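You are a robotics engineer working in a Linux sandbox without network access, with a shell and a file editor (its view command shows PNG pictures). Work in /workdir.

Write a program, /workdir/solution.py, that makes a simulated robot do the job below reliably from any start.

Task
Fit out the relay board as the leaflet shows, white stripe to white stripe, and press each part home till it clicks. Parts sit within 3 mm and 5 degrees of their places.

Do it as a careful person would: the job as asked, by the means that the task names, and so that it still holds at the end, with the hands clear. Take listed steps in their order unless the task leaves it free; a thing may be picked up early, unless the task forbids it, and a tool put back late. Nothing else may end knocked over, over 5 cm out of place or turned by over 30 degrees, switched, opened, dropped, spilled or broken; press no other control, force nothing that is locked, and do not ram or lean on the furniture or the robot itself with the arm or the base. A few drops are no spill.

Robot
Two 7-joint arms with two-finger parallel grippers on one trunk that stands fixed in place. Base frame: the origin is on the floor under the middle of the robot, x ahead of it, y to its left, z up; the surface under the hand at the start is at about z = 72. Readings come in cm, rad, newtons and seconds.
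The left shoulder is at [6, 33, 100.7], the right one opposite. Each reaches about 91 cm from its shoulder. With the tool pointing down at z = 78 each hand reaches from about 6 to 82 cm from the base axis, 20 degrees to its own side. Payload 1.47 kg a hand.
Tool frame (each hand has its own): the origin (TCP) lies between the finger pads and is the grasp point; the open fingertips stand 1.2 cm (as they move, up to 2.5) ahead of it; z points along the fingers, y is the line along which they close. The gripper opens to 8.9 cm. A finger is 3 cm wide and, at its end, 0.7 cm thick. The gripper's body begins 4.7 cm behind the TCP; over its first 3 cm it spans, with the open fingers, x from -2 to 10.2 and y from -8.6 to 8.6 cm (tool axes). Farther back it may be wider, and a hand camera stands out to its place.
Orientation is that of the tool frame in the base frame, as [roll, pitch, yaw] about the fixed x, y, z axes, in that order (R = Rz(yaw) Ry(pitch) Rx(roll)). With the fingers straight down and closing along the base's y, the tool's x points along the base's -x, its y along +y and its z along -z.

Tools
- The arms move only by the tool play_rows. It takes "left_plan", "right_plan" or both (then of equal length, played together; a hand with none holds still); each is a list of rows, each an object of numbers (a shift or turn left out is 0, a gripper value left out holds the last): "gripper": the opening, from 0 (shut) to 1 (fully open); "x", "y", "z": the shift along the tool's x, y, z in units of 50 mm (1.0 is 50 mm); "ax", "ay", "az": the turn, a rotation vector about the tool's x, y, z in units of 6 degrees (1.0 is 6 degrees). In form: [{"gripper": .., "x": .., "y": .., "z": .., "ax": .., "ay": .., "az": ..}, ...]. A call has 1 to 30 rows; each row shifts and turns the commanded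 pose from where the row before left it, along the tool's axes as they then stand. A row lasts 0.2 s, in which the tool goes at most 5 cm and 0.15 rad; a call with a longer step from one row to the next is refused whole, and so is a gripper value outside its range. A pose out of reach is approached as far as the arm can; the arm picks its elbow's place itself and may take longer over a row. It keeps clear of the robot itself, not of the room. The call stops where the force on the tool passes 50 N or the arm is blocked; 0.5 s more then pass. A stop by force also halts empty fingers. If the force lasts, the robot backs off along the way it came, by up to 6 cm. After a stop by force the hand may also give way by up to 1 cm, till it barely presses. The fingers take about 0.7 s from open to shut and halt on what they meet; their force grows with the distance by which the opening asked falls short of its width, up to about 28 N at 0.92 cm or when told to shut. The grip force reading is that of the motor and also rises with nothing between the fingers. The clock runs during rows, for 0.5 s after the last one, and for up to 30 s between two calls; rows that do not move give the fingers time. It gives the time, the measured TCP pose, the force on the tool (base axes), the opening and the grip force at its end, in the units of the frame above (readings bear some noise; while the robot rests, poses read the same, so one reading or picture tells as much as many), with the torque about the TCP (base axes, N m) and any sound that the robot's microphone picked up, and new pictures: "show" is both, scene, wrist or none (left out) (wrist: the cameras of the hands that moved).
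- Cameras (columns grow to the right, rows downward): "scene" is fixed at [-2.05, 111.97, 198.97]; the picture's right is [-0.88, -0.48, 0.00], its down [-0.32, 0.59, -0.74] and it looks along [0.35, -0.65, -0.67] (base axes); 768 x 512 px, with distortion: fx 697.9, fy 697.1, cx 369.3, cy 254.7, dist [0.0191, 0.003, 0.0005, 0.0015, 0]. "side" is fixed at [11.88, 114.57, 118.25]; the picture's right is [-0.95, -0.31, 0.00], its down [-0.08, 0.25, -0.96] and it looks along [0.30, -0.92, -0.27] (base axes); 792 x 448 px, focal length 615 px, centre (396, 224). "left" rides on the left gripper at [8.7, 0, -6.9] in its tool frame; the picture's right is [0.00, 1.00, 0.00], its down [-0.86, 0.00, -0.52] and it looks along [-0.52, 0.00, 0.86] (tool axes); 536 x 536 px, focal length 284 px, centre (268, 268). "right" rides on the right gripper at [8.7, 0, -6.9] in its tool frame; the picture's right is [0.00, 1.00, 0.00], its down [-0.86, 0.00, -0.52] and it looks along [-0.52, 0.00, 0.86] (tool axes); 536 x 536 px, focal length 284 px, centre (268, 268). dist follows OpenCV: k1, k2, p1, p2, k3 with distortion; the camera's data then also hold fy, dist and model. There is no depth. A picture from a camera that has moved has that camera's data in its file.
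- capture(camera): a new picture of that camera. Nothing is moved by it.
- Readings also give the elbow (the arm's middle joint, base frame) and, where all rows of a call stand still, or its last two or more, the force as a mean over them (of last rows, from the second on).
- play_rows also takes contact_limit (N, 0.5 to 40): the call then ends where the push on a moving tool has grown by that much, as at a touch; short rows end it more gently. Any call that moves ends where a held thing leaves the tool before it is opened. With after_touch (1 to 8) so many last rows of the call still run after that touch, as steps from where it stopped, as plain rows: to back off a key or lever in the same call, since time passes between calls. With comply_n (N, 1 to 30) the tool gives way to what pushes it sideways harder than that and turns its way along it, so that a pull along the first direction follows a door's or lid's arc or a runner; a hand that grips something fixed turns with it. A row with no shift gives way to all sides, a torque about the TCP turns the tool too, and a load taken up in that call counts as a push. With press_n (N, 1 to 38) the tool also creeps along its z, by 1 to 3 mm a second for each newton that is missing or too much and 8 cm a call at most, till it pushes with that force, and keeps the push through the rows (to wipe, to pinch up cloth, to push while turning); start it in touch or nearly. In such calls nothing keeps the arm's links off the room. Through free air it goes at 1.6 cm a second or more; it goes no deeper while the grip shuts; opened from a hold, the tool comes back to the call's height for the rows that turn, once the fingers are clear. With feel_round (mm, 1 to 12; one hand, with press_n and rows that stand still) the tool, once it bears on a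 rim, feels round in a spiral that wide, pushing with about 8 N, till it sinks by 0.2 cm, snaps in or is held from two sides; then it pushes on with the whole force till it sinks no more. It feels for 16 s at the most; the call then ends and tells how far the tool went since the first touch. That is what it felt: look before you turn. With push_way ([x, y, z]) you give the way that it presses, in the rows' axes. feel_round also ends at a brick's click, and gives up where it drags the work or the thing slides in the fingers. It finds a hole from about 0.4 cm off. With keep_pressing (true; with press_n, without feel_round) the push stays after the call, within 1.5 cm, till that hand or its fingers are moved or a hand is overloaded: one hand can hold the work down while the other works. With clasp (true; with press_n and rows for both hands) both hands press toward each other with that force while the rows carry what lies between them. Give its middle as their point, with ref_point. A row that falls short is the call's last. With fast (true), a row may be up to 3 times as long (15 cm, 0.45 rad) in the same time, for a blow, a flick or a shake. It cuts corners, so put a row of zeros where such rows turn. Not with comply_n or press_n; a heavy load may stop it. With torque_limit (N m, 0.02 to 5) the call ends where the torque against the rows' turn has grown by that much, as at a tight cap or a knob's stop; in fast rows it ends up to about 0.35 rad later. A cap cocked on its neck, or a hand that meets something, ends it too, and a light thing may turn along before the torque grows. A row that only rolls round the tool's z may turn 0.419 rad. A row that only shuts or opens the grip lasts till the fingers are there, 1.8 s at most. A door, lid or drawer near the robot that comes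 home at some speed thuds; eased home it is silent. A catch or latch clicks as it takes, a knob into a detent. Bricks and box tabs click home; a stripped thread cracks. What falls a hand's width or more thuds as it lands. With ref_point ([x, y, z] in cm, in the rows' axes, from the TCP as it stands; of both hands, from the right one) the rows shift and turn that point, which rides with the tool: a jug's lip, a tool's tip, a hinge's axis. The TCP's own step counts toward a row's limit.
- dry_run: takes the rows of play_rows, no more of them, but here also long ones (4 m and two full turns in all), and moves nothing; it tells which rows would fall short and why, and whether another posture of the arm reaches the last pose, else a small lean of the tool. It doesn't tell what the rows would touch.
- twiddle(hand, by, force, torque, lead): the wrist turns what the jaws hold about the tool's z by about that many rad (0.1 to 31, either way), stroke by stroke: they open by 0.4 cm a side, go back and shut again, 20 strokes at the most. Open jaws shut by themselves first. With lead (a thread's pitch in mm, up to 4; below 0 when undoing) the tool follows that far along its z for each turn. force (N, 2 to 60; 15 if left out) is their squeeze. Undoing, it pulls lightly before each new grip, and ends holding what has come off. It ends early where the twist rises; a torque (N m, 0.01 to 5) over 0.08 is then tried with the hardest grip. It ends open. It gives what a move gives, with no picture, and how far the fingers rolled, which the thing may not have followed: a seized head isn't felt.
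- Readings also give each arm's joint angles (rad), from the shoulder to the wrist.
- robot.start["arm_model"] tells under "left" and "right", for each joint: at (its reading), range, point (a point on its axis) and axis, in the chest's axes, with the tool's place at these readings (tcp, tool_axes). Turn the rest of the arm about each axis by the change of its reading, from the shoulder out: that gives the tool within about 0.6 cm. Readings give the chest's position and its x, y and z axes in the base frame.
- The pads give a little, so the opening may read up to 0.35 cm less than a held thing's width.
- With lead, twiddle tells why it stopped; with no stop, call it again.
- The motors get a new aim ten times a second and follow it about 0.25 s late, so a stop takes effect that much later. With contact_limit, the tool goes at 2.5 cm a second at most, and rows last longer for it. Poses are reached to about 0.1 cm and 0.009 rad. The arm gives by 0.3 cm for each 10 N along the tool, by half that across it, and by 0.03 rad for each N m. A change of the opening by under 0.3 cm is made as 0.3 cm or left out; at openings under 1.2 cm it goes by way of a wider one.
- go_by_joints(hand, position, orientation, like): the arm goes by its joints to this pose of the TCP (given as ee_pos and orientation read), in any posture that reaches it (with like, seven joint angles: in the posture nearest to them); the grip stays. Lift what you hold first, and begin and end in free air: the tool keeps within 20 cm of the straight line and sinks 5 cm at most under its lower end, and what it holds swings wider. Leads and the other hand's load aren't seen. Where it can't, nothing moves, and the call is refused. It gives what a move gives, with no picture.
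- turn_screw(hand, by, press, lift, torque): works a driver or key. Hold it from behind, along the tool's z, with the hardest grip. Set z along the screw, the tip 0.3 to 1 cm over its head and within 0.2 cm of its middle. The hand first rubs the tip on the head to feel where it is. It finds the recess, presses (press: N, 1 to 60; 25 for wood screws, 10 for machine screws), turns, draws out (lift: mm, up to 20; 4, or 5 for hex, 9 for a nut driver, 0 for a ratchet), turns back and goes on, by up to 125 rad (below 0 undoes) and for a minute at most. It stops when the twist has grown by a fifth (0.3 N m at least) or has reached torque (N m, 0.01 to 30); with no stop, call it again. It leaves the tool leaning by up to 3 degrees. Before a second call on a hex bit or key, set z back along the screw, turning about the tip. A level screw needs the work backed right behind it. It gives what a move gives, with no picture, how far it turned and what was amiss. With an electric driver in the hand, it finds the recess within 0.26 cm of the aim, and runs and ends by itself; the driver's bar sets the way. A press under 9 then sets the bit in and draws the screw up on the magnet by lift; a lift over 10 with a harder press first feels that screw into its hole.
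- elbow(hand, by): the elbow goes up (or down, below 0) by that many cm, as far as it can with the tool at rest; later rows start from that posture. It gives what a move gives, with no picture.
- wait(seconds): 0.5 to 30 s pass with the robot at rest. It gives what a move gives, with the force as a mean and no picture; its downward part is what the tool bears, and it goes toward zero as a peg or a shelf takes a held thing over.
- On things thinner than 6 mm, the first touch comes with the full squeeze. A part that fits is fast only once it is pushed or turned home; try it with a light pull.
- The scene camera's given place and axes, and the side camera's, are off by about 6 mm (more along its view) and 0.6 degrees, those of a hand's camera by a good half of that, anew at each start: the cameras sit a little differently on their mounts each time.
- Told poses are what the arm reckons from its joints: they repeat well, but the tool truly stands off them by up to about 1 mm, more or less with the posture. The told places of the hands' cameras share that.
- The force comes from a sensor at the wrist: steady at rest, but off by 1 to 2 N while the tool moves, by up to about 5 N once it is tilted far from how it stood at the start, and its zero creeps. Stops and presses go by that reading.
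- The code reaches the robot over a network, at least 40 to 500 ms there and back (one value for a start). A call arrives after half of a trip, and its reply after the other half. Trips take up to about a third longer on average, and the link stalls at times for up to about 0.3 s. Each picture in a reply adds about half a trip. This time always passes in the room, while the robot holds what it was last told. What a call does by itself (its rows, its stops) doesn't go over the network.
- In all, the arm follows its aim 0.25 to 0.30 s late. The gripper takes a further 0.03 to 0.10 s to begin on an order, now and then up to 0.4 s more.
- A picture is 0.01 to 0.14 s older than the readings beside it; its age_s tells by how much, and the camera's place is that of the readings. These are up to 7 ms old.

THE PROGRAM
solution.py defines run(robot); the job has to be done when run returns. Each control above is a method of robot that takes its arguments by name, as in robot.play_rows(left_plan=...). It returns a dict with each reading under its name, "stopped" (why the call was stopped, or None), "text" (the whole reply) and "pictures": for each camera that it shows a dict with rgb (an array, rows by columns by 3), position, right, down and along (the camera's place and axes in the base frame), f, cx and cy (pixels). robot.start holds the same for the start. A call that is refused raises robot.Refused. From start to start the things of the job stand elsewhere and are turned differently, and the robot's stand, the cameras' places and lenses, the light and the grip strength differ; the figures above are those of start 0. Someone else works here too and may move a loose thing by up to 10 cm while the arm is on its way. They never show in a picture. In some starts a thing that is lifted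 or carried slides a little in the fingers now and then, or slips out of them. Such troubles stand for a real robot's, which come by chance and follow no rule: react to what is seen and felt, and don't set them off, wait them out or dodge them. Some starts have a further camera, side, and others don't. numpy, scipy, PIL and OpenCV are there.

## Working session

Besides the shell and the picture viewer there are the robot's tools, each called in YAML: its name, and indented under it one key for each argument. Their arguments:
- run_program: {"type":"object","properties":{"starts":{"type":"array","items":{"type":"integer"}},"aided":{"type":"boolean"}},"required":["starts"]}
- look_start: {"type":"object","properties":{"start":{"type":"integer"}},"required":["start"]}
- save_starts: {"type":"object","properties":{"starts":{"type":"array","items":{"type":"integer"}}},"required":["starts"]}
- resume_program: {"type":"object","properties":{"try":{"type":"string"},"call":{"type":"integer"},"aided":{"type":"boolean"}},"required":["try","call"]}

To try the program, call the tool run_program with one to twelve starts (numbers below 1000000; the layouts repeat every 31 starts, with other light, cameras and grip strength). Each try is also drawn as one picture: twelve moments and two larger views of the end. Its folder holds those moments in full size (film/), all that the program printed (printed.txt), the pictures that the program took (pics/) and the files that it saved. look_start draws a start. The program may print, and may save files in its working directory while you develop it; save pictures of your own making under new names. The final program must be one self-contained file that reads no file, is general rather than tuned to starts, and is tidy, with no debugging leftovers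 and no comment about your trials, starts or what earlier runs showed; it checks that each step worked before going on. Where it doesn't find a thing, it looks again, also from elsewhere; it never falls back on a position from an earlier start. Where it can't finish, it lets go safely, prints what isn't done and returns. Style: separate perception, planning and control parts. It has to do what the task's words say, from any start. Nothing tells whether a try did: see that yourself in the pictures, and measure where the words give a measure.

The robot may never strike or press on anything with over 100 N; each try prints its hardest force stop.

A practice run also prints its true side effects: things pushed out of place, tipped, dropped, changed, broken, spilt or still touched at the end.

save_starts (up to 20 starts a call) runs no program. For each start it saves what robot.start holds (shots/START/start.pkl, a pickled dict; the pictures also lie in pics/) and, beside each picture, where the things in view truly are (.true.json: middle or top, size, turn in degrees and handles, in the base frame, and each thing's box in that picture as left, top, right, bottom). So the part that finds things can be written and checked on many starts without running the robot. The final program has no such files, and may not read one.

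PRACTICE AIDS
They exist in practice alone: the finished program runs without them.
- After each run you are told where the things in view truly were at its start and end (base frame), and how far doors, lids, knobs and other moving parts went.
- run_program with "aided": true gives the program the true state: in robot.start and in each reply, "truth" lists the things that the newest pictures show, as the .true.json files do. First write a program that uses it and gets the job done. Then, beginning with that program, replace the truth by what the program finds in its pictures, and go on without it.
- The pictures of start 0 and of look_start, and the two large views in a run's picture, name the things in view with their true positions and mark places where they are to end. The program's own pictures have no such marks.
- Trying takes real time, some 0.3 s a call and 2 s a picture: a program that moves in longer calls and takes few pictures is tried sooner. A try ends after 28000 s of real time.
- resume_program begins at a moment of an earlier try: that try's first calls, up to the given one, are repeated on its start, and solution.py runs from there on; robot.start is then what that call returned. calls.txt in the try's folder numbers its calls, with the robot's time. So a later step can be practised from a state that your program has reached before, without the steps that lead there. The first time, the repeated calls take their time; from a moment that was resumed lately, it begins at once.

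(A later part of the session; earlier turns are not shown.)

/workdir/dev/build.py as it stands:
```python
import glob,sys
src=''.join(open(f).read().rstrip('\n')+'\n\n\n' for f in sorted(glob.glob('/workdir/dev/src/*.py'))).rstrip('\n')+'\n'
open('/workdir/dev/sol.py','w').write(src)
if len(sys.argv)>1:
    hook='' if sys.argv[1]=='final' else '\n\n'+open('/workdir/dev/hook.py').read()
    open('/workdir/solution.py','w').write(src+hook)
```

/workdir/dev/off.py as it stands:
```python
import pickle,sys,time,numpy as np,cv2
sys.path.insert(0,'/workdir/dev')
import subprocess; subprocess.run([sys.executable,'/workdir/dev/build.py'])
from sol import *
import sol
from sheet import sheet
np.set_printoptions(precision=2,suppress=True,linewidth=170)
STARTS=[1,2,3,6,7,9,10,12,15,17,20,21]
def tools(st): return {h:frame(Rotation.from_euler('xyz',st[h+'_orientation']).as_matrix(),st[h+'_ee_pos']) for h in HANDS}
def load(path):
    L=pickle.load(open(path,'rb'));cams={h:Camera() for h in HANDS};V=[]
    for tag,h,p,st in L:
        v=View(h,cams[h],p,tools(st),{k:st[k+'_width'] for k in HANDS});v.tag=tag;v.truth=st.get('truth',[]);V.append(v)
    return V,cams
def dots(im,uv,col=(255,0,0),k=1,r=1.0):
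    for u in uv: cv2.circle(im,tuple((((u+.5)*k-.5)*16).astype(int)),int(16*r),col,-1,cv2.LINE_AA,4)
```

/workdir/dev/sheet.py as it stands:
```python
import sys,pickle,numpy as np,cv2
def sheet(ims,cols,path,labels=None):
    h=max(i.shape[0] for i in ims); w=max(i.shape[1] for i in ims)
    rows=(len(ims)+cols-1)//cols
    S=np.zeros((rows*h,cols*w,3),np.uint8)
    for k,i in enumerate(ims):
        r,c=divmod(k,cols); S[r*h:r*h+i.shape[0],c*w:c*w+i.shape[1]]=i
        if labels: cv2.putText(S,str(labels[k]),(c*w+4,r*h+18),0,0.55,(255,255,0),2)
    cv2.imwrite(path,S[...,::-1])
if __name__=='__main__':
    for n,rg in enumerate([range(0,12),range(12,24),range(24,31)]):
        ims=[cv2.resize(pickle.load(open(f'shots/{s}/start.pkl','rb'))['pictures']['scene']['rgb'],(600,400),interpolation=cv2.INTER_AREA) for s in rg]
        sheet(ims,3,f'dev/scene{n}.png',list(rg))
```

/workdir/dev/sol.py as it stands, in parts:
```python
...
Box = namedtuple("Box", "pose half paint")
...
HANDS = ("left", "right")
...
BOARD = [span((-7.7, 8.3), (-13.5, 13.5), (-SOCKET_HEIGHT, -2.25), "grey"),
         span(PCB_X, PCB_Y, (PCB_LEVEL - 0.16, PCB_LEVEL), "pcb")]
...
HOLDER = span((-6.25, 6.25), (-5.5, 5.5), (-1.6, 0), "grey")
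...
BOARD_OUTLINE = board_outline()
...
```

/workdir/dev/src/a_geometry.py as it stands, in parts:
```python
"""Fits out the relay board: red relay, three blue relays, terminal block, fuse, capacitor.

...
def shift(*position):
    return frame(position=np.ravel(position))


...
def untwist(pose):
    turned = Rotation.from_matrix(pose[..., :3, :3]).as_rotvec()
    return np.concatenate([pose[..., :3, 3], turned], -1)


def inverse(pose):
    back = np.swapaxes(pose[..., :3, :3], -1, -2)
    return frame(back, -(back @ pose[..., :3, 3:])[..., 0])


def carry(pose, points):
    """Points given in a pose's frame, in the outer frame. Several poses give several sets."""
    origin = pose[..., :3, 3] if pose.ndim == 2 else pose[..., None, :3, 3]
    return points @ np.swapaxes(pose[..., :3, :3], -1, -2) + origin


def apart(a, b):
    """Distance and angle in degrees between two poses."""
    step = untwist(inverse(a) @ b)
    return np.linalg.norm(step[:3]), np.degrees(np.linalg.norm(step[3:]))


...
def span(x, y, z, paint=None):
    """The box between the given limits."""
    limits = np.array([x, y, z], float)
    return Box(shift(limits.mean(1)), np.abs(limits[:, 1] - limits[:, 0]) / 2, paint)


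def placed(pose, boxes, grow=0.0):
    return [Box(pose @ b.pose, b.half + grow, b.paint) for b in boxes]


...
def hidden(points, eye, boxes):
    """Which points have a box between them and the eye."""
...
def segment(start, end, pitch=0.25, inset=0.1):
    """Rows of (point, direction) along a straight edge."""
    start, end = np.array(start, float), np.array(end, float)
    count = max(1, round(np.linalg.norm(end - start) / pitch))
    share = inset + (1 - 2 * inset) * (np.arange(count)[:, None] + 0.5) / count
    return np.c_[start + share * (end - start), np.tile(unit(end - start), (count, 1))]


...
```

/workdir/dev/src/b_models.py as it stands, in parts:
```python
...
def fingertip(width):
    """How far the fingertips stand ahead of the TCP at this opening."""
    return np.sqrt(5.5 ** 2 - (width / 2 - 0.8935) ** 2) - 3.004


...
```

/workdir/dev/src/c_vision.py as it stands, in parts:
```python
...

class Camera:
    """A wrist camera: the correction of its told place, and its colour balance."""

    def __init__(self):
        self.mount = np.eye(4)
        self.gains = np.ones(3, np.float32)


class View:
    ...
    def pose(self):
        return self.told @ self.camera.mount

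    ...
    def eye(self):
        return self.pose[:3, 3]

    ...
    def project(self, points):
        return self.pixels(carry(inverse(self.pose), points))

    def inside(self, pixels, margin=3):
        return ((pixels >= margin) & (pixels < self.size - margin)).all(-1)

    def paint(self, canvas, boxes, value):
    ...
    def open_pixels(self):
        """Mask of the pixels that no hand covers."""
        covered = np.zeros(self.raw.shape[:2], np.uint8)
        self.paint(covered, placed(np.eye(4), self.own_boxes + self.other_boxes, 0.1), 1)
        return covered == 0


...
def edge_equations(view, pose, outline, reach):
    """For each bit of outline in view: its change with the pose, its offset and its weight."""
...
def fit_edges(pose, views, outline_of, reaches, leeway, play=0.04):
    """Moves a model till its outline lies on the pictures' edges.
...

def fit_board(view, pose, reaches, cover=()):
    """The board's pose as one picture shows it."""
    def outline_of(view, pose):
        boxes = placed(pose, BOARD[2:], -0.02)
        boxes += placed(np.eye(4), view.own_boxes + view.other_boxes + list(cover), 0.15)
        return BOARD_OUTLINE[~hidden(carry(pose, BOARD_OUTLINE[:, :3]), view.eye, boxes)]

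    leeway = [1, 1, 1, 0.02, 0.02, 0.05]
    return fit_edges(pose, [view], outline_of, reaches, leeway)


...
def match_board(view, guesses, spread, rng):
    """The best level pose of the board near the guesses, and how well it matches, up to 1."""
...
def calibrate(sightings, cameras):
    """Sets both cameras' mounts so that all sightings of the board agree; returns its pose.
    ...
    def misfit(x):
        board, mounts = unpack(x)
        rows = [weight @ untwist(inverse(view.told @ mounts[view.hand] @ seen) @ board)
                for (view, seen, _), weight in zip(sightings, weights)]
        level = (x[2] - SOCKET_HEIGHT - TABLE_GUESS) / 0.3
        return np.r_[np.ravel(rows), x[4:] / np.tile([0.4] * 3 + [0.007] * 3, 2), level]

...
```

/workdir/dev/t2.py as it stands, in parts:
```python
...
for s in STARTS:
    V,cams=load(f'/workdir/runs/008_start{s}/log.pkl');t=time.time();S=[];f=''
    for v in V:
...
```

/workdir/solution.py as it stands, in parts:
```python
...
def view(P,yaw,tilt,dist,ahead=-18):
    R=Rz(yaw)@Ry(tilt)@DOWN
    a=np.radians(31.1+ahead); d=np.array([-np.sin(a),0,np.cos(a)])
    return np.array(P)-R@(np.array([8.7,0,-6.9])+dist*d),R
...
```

View /workdir/dev/a.png

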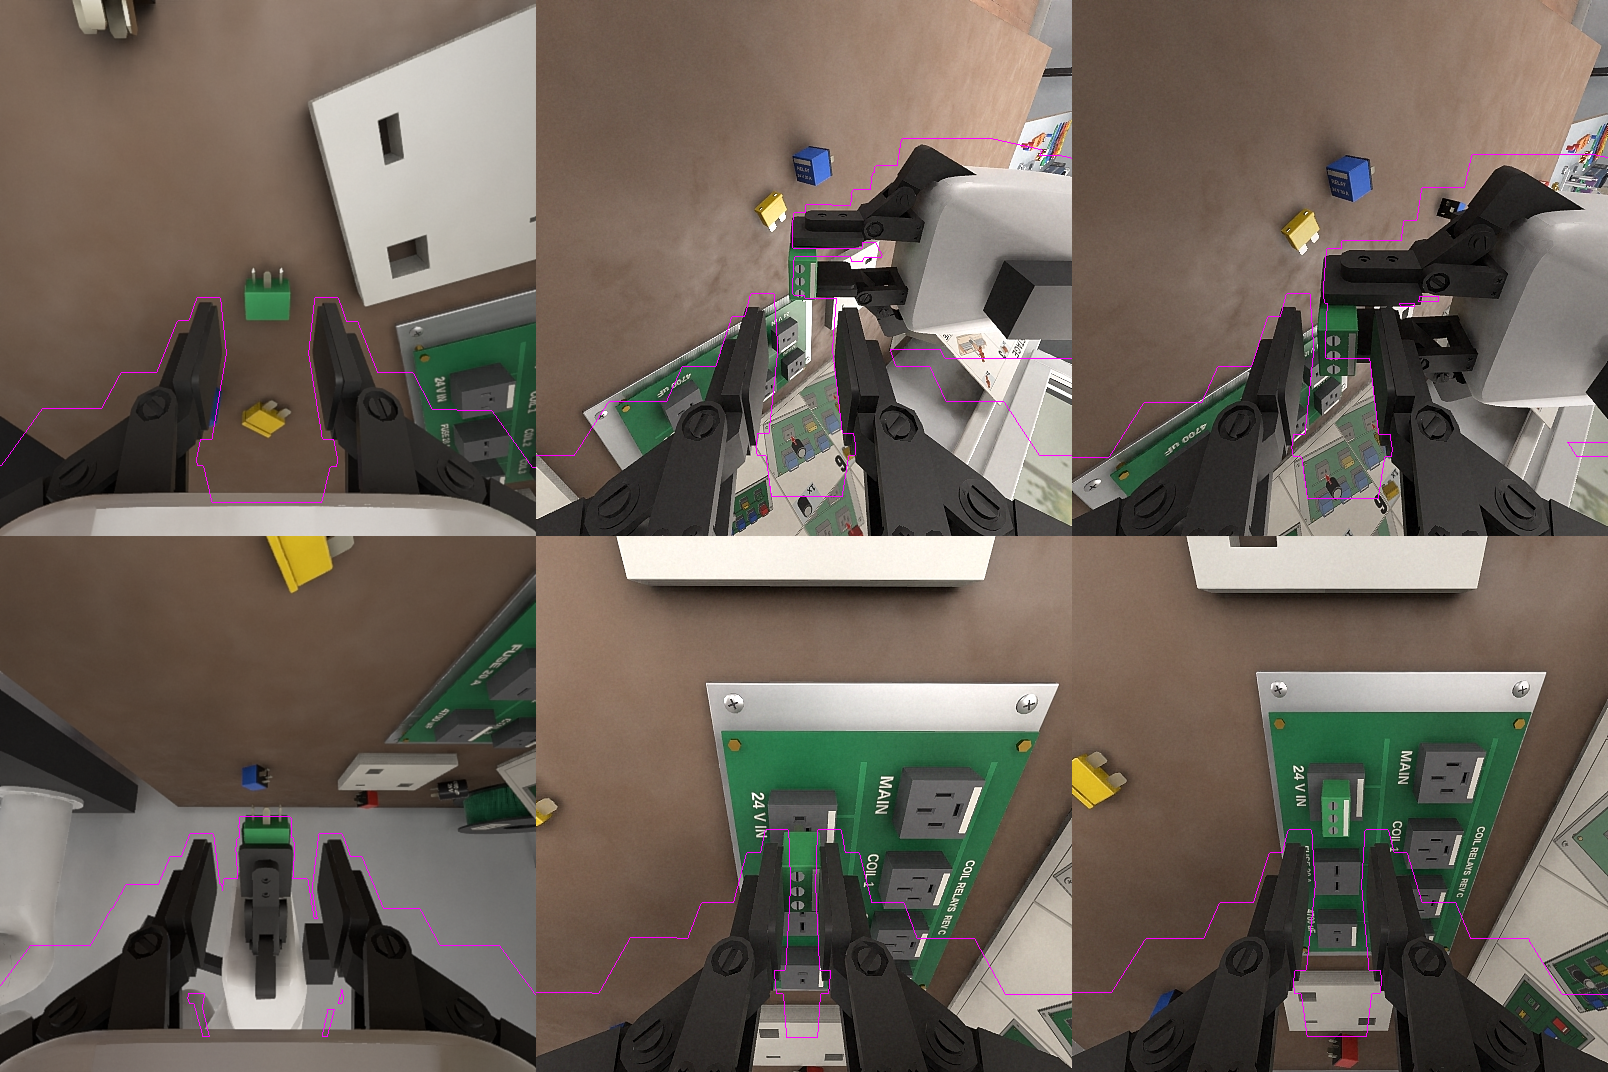

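```bash
cd /workdir/dev; python - <<'E'
import re
s=open('src/c_vision.py').read()
s=s.replace('''        return covered == 0
''','''        covered[PALM_ROW:] = 1
        return covered == 0
''')
s=s.replace('''class Camera:
''','''PALM_ROW = 450


class Camera:
''')
s=s.replace('''def fit_board(view, pose, reaches, cover=()):
    """The board's pose as one picture shows it."""
    def outline_of(view, pose):
        boxes = placed(pose, BOARD[2:], -0.02)
        boxes += placed(np.eye(4), view.own_boxes + view.other_boxes + list(cover), 0.15)
        return BOARD_OUTLINE[~hidden(carry(pose, BOARD_OUTLINE[:, :3]), view.eye, boxes)]
''','''def fit_board(view, pose, reaches, cover=()):
    """The board's pose as one picture shows it; cover lists boxes that may stand in the way."""
    def outline_of(view, pose):
        boxes = placed(pose, BOARD[2:], -0.02)
        boxes += placed(np.eye(4), view.own_boxes + view.other_boxes + list(cover), 0.15)
        points = carry(pose, BOARD_OUTLINE[:, :3])
        above_palm = view.project(points)[:, 1] < PALM_ROW
        return BOARD_OUTLINE[above_palm & ~hidden(points, view.eye, boxes)]
''')
open('src/c_vision.py','w').write(s)
E
cat > t3.py <<'E'
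from off import *
rng=np.random.default_rng(0);out={};cal=pickle.load(open('cal.pkl','rb'))
import inspect
exec(inspect.getsource(calibrate).replace('TABLE_GUESS) / 0.3','TABLE_GUESS) / 0.001'))
ims=[];res=[]
def pads(w,d=(0,0,0)):
    R=[]
    for s in(1,-1):
        y=s*w/2;t=fingertip(w)
        a=segment((-1.2,y,t),(1.2,y,t),0.15,0);b=segment((-1.5,y,t-3.2),(-1.5,y,t-0.4),0.15,0)
        R+=[a,b]
    return R
for s in STARTS:
    V,cams=load(f'/workdir/runs/008_start{s}/log.pkl');S=[];B=cal[s][0]
    for h in HANDS: cams[h].mount=cal[s][1][h]
    for v in V:
        if v.tag in('board','survey'):
            b,m=match_board(v,B[None],[.3,.3,.1,0,0,.02],rng);F=fit_board(v,b,(3,2,1.5))
            if F.support>.6 and m>.3:S.append((v,inverse(v.pose)@F.pose,F.information))
    B=calibrate(S,cams);out[s]=(B,{h:c.mount for h,c in cams.items()})
    print(s,len(S),B[:3,3],'%.2f'%np.degrees(untwist(B)[5]),'res',np.array([apart(v.pose@p,B)[0] for v,p,_ in S]))
    for h in HANDS:
        W=[v for v in V if v.hand==h];v=W[3];v.raw=np.mean([w.raw for w in W],0).astype(np.float32)
        o=[];im=cv2.resize(v.raw.astype(np.uint8),None,fx=2,fy=2)
        for k,e in enumerate(pads(8.88)):
            sg=[1,1,-1,-1][k]*-1
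            ch,sl,off,wt=edge_equations(v,v.tools[h],np.c_[e,np.full(len(e),0)],5)
            o.append(np.median(off)*[1,1,-1,-1][k]);dots(im,v.project(carry(v.tools[h],e[:,:3])),k=2)
        res.append(o);ims.append(im[560:920,140:940])
res=np.array(res);print(res.T);print(res.mean(0),res.std(0))
pickle.dump(out,open('cal.pkl','wb'));sheet(ims[:4],2,'a.png')
E
python t3.py
```

```text
1 14 [61.17 -1.98 74.65] -0.06 res [0.11 0.05 0.05 0.05 0.09 0.11 0.11 0.08 0.04 0.09 0.11 0.12 0.11 0.07]
2 14 [66.25 -1.89 74.65] 0.06 res [0.06 0.07 0.03 0.04 0.05 0.04 0.03 0.08 0.03 0.06 0.02 0.05 0.02 0.07]
3 14 [61.16 -2.05 74.65] -0.07 res [0.06 0.04 0.05 0.03 0.06 0.05 0.06 0.08 0.14 0.04 0.05 0.05 0.06 0.05]
6 13 [ 61.24 -12.01  74.65] 0.04 res [0.09 0.04 0.05 0.08 0.09 0.05 0.09 0.05 0.06 0.03 0.13 0.09 0.04]
7 13 [ 61.21 -17.08  74.65] 0.05 res [0.06 0.03 0.04 0.05 0.03 0.04 0.06 0.07 0.04 0.05 0.02 0.03 0.03]
9 13 [66.24 -2.01 74.65] -0.10 res [0.13 0.07 0.13 0.05 0.14 0.09 0.09 0.09 0.11 0.08 0.13 0.11 0.09]
10 14 [61.09 -7.04 74.65] -0.04 res [0.03 0.01 0.04 0.04 0.04 0.1  0.07 0.08 0.06 0.07 0.06 0.08 0.03 0.05]
12 13 [66.21 -1.94 74.65] -0.12 res [0.07 0.15 0.08 0.09 0.09 0.18 0.08 0.08 0.09 0.07 0.11 0.1  0.06]
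15 14 [66.2  -2.02 74.65] -0.05 res [0.05 0.07 0.1  0.09 0.1  0.08 0.03 0.11 0.06 0.04 0.07 0.29 0.09 0.05]
17 14 [61.1  -1.91 74.65] -0.11 res [0.09 0.03 0.03 0.09 0.14 0.08 0.1  0.04 0.04 0.06 0.07 0.09 0.06 0.03]
20 13 [ 61.19 -12.11  74.65] -0.01 res [0.03 0.13 0.08 0.14 0.15 0.08 0.13 0.12 0.1  0.09 0.11 0.07 0.09]
21 13 [66.22 -7.04 74.65] -0.05 res [0.04 0.09 0.07 0.08 0.08 0.04 0.12 0.11 0.04 0.05 0.07 0.07 0.09]
[[ 0.34 -2.61 -4.37  0.02 -1.8  -1.1  -2.17  0.63 -2.69  0.88  0.04 -0.11 -1.81 -4.05 -0.21 -1.71 -2.22 -0.94 -2.93 -1.92 -1.51  0.09 -2.32  0.11]
 [ 0.84 -2.61 -4.02  2.11  0.49 -1.52 -1.91  2.77 -0.64 -0.68  0.78  0.07  0.01 -3.59  0.79 -0.77 -0.91 -0.33  1.06 -2.38 -0.48  1.79 -0.18  0.4 ]
 [-2.    1.17  1.07 -4.12 -2.27 -1.26 -0.4  -3.86 -2.14 -0.69 -1.3  -3.24 -3.56  0.29 -2.71 -1.66 -0.85 -2.74 -4.39 -0.5  -1.94 -4.72 -1.72 -3.1 ]
 [-1.48  1.08  1.72 -2.27 -0.37 -1.83 -0.1  -2.12  0.67 -1.52 -0.87 -3.12 -1.68  0.83 -2.05 -1.41  0.57 -2.25 -1.58 -0.61 -0.32 -2.76  0.16 -2.69]]
[-1.35 -0.37 -1.94 -1.  ] [1.42 1.65 1.6  1.32]
```

View /workdir/dev/a.png

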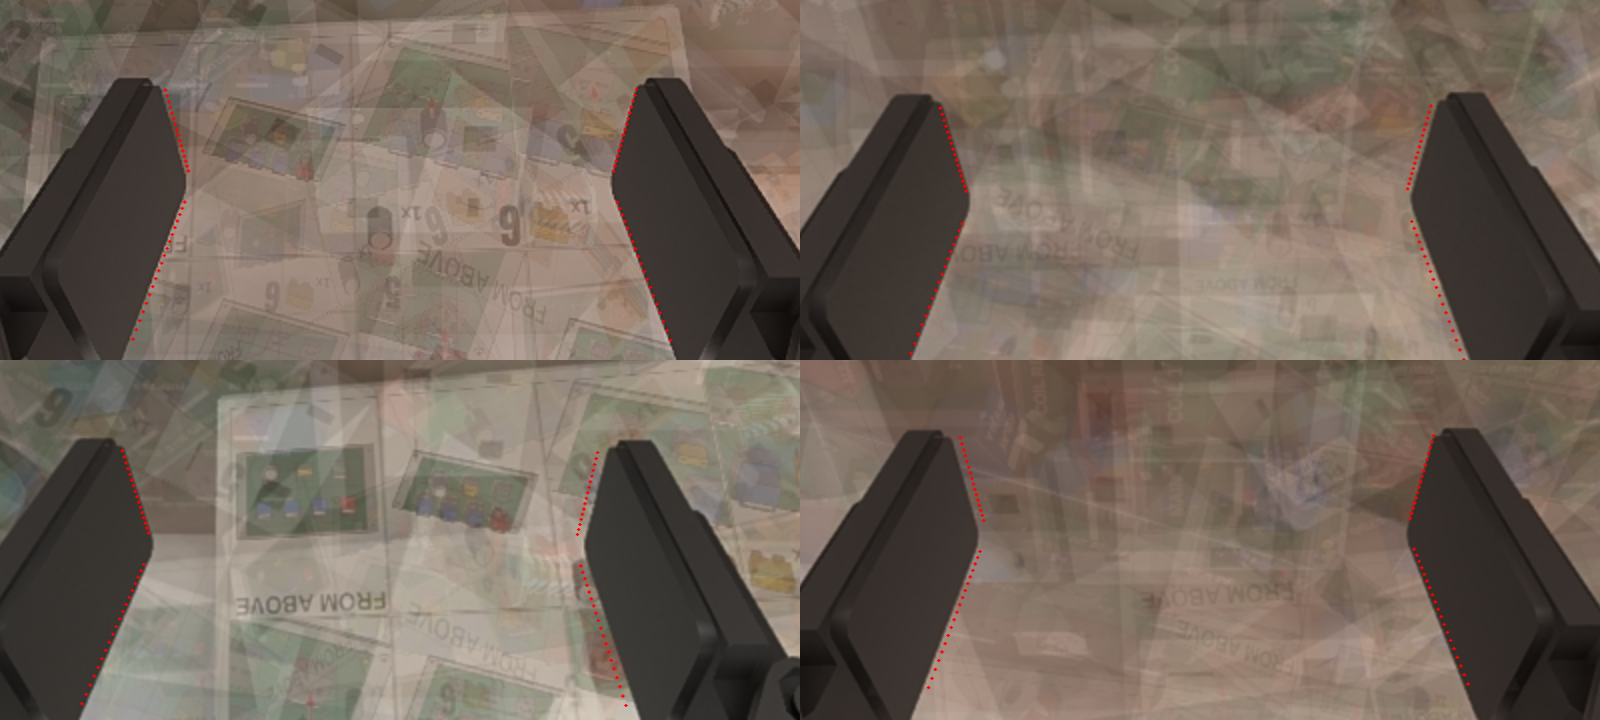

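```bash
cd /workdir/dev; cat > t3b.py <<'E'
from off import *
cal=pickle.load(open('cal.pkl','rb'));W=[]
for s in STARTS:
    V,cams=load(f'/workdir/runs/008_start{s}/log.pkl')
    for h in HANDS:
        cams[h].mount=cal[s][1][h];w=[v for v in V if v.hand==h];v=w[3];v.raw=np.mean([u.raw for u in w],0).astype(np.float32);W.append(v)
def pads(g):
    R=[];t=1.2;i=4.44
    for s in(1,-1):
        for a,b in [((-1.1,i+g[0],t),(1.0,i+g[0],t)),((-1.5,i+g[1],t-3.0),(-1.5,i+g[1],t-0.4)),((1.5,i+0.62,t+g[2]),(1.5,i+0.3,t+g[2])),((1.5,i+g[3],t-0.9),(1.5,i+g[3],t-0.1))][:4]:
            e=segment(np.multiply(a,[1,s,1]),np.multiply(b,[1,s,1]),0.1,0);R.append(np.c_[e,np.zeros(len(e))])
    return R
g=np.array([0.05,0.03,-0.05,0.7])
for it in range(3):
    D=[]
    for v in W:
        F=fit_edges(v.tools[v.hand],[v],lambda v,p:np.concatenate(pads(g)),(7,4,2),[.15,.15,.15,.002,.002,.002]);d=untwist(inverse(v.tools[v.hand])@F.pose);row=[]
        for k,e in enumerate(pads(g)):
            ch,sl,off,wt=edge_equations(v,F.pose,e,3);ax=[1,1,2,1][k%4];s=1 if k<4 else -1
            row.append(np.median((off+ch@d)/ch[:,ax])*(s if ax==1 else 1))
        D.append(np.r_[row,d[:3],F.support])
    D=np.array(D);print(g,D.mean(0),D.std(0));g=g+(D.mean(0)[:4]+D.mean(0)[4:8])/2
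print(g.round(3).tolist());ims=[]
for v in W[:4]:
    F=fit_edges(v.tools[v.hand],[v],lambda v,p:np.concatenate(pads(g)),(7,4,2),[.15,.15,.15,.002,.002,.002])
    im=cv2.resize(v.raw.astype(np.uint8),None,fx=2,fy=2);dots(im,v.project(carry(F.pose,np.concatenate(pads(g))[:,:3])),k=2);ims.append(im[580:880,140:940])
sheet(ims,2,'a.png')
E
python t3b.py
```

```text
[ 0.05  0.03 -0.05  0.7 ] [ 0.01 -0.01 -0.08  0.05  0.03  0.01 -0.07  0.08 -0.01 -0.01 -0.03  0.85] [0.06 0.07 0.1  0.08 0.07 0.05 0.08 0.06 0.05 0.05 0.05 0.01]
[ 0.07  0.03 -0.12  0.76] [-0.01 -0.01 -0.   -0.01  0.01  0.01  0.    0.01 -0.   -0.01  0.    0.98] [0.06 0.07 0.1  0.08 0.07 0.05 0.08 0.06 0.05 0.05 0.05 0.01]
[ 0.07  0.03 -0.12  0.76] [-0.01 -0.01 -0.   -0.01  0.01  0.01  0.    0.01 -0.   -0.01  0.    0.98] [0.06 0.07 0.1  0.08 0.07 0.05 0.08 0.06 0.05 0.05 0.05 0.01]
[0.068, 0.028, -0.123, 0.763]
```

View /workdir/dev/a.png

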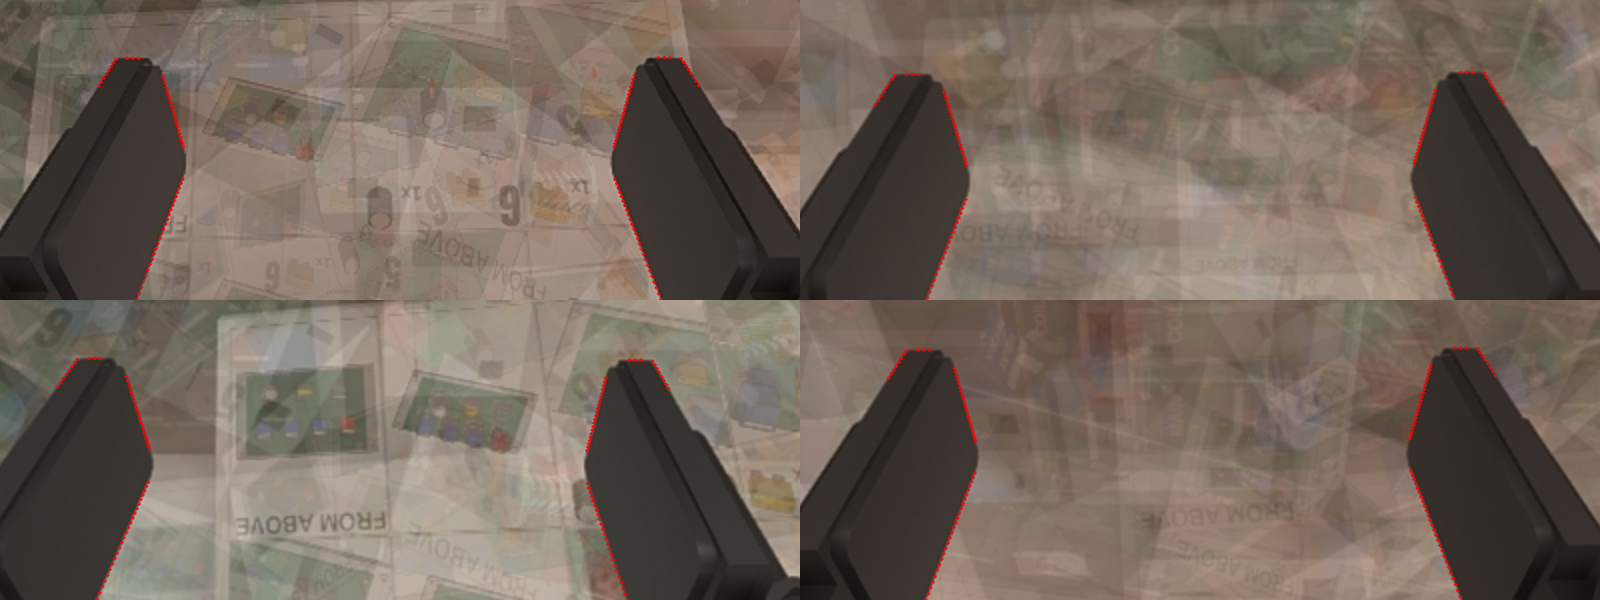

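```bash
cd /workdir/dev; cat > t4.py <<'E'
from off import *
cal=pickle.load(open('cal.pkl','rb'));rng=np.random.default_rng(0);D={};print()
def lin(a): return np.log(a+6.0)
for s in STARTS:
    V,cams=load(f'/workdir/runs/008_start{s}/log.pkl');B=cal[s][0]
    T={}
    for v in V:
        for t in v.truth: T[(t['name'],tuple(np.round(np.array(t['centre'])/2)))]=t
    parts=[t for t in T.values() if any(k in t['name'] for k in('relay','terminal','fuse','capac'))]
    hold=[shift(t['centre'][0],t['centre'][1],73.6) for t in T.values() if 'holder' in t['name']]
    for h in HANDS:
        cams[h].mount=cal[s][1][h];S={}
        for v in V:
            if v.hand!=h: continue
            lab=np.zeros((536,536),np.uint8)
            v.paint(lab,[span((30,B[0,3]+9),(B[1,3]-46,B[1,3]+36),(71.9,72))],1)
            v.paint(lab,placed(B,BOARD[:1]),2);v.paint(lab,placed(B,BOARD[1:2]),3);v.paint(lab,placed(B,BOARD[2:]),4)
            for H in hold:v.paint(lab,placed(H,[HOLDER]),5)
            for t in parts: v.paint(lab,[Box(shift(t['centre']),np.full(3,2.6),0)],0)
            for t in parts:
                k={'red':6,'blu':7,'ter':8,'yel':9,'lar':10}[t['name'][:3]];c=np.array(t['centre']);u=v.project(c);d=np.linalg.norm(c-v.eye)
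                if v.inside(u): cv2.circle(lab,tuple(u.round().astype(int)),int({8:.55,9:.45}.get(k,1.1)*284/d),k,-1)
            lab[~v.open_pixels()]=0;im=cv2.GaussianBlur(v.raw.astype(np.float32),(0,0),0.8)
            for k in range(1,11):
                m=ndimage.binary_erosion(lab==k,iterations=2) if k<6 else lab==k;p=im[m]
                if len(p): S.setdefault(k,[]).append(p[rng.integers(len(p),size=min(len(p),300))])
        S={k:lin(np.concatenate(p)) for k,p in S.items()}
        f=lambda a:np.c_[a[:,0]-a[:,1],a[:,2]-a[:,1],a.mean(1)]
        print(s,h,'table',np.median(f(S[1]),0),'holder',np.median(f(S[5]),0),'socket',np.median(f(S[4]),0),'pcb',np.median(f(S[3]),0))
        w=np.median(f(S[4]),0);w[2]=0
        for k in S: D.setdefault(k,[]).append(f(S[k])-w)
names='- table plate pcb socket holder red blue term fuse cap'.split();pickle.dump(D,open('col.pkl','wb'))
ims=[]
for (a,b,ra,rb) in[(0,1,(-1.4,2.0),(-1.8,1.2)),(0,2,(-1.4,2.0),(2.2,5.8))]:
  for grp in([1,6,7,8,9],[1,3,10],[2,4,5,3]):
    im=np.zeros((560,640,3),np.float32)
    for k in grp:
        d=np.concatenate(D[k]);H=np.histogram2d(d[:,b],d[:,a],(560,640),(rb,ra))[0][::-1];H=cv2.GaussianBlur(H,(0,0),1.5);H=(H/H.max())**.4
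        im+=H[...,None]*np.array({1:(255,140,60),2:(200,200,255),3:(0,255,255),4:(255,0,255),5:(255,255,255),6:(255,0,0),7:(60,90,255),8:(0,255,0),9:(255,255,0),10:(255,255,255)}[k])
    im=np.clip(im,0,255).astype(np.uint8)
    for g in np.arange(-2,6,.5):
        x=int((g-ra[0])/(ra[1]-ra[0])*640);y=int(560-(g-rb[0])/(rb[1]-rb[0])*560);cv2.line(im,(x,0),(x,560),(60,60,60));cv2.line(im,(0,y),(640,y),(60,60,60));cv2.putText(im,str(g),(x,555),0,.4,(255,255,255));cv2.putText(im,str(g),(0,y),0,.4,(255,255,255))
    ims.append(im)
sheet(ims,3,'a.png')
E
python t4.py
```

```text
1 left table [ 0.24 -0.16  4.69] holder [ 0.06 -0.04  5.39] socket [ 0.06 -0.01  4.43] pcb [-0.64 -0.39  4.1 ]
1 right table [ 0.25 -0.18  4.57] holder [ 0.09 -0.07  5.23] socket [ 0.07 -0.03  4.63] pcb [-0.47 -0.36  4.35]
2 left table [ 0.19 -0.17  4.54] holder [ 0.02 -0.06  5.32] socket [ 0.   -0.01  4.52] pcb [-0.6  -0.35  4.2 ]
2 right table [ 0.27 -0.19  4.49] holder [ 0.1  -0.08  5.23] socket [ 0.08 -0.03  4.58] pcb [-0.5  -0.38  4.26]
3 left table [ 0.21 -0.18  4.63] holder [ 0.05 -0.07  5.33] socket [ 0.03 -0.03  4.43] pcb [-0.66 -0.41  4.09]
3 right table [ 0.14 -0.15  4.36] holder [-0.02 -0.04  5.11] socket [-0.04  0.01  4.48] pcb [-0.65 -0.34  4.11]
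6 left table [ 0.24 -0.23  4.73] holder [ 0.04 -0.06  5.48] socket [ 0.04 -0.05  4.77] pcb [-0.89 -0.49  4.34]
6 right table [ 0.22 -0.21  4.62] holder [ 0.01 -0.04  4.84] socket [ 0.02 -0.03  4.69] pcb [-0.84 -0.44  4.27]
7 left table [ 0.15 -0.1   4.45] holder [-0.   -0.    5.21] socket [-0.03  0.05  4.27] pcb [-0.75 -0.33  3.92]
7 right table [ 0.13 -0.11  4.45] holder [-0.02 -0.02  5.08] socket [-0.05  0.04  4.49] pcb [-0.52 -0.26  4.23]
9 left table [ 0.14 -0.08  4.64] holder [-0.    0.02  5.36] socket [-0.03  0.07  4.3 ] pcb [-0.78 -0.34  3.94]
9 right table [ 0.14 -0.11  4.35] holder [-0.01 -0.02  5.02] socket [-0.05  0.05  4.54] pcb [-0.56 -0.27  4.3 ]
10 left table [ 0.15 -0.1   4.61] holder [-0.   -0.    5.35] socket [-0.03  0.05  4.52] pcb [-0.66 -0.3   4.14]
10 right table [ 0.18 -0.12  4.39] holder [ 0.01 -0.02  5.13] socket [-0.01  0.03  4.41] pcb [-0.69 -0.35  3.98]
12 left table [ 0.14 -0.1   4.8 ] holder [-0.   -0.    5.54] socket [-0.04  0.05  4.66] pcb [-0.81 -0.35  4.35]
12 right table [ 0.15 -0.11  4.7 ] holder [ 0.   -0.02  5.24] socket [-0.03  0.04  4.77] pcb [-0.41 -0.22  4.62]
15 left table [ 0.14 -0.06  4.76] holder [-0.    0.02  5.46] socket [-0.03  0.08  4.58] pcb [-0.81 -0.32  4.26]
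15 right table [ 0.15 -0.08  4.53] holder [-0.    0.01  5.22] socket [-0.03  0.07  4.71] pcb [-0.38 -0.17  4.59]
17 left table [ 0.18 -0.13  4.53] holder [ 0.02 -0.03  5.24] socket [0.   0.01 4.39] pcb [-0.72 -0.37  4.08]
17 right table [ 0.18 -0.12  4.46] holder [ 0.02 -0.02  5.12] socket [-0.    0.02  4.52] pcb [-0.43 -0.25  4.32]
20 left table [ 0.18 -0.15  4.66] holder [ 0.02 -0.04  5.38] socket [0.   0.   4.53] pcb [-0.67 -0.36  4.24]
20 right table [ 0.18 -0.15  4.47] holder [ 0.02 -0.05  5.14] socket [-0.   -0.01  4.54] pcb [-0.34 -0.24  4.44]
21 left table [ 0.2  -0.21  4.55] holder [ 0.04 -0.09  5.26] socket [ 0.01 -0.06  4.15] pcb [-0.75 -0.47  3.84]
21 right table [ 0.19 -0.2   4.43] holder [ 0.04 -0.09  5.  ] socket [ 0.01 -0.04  4.49] pcb [-0.52 -0.37  4.29]
```

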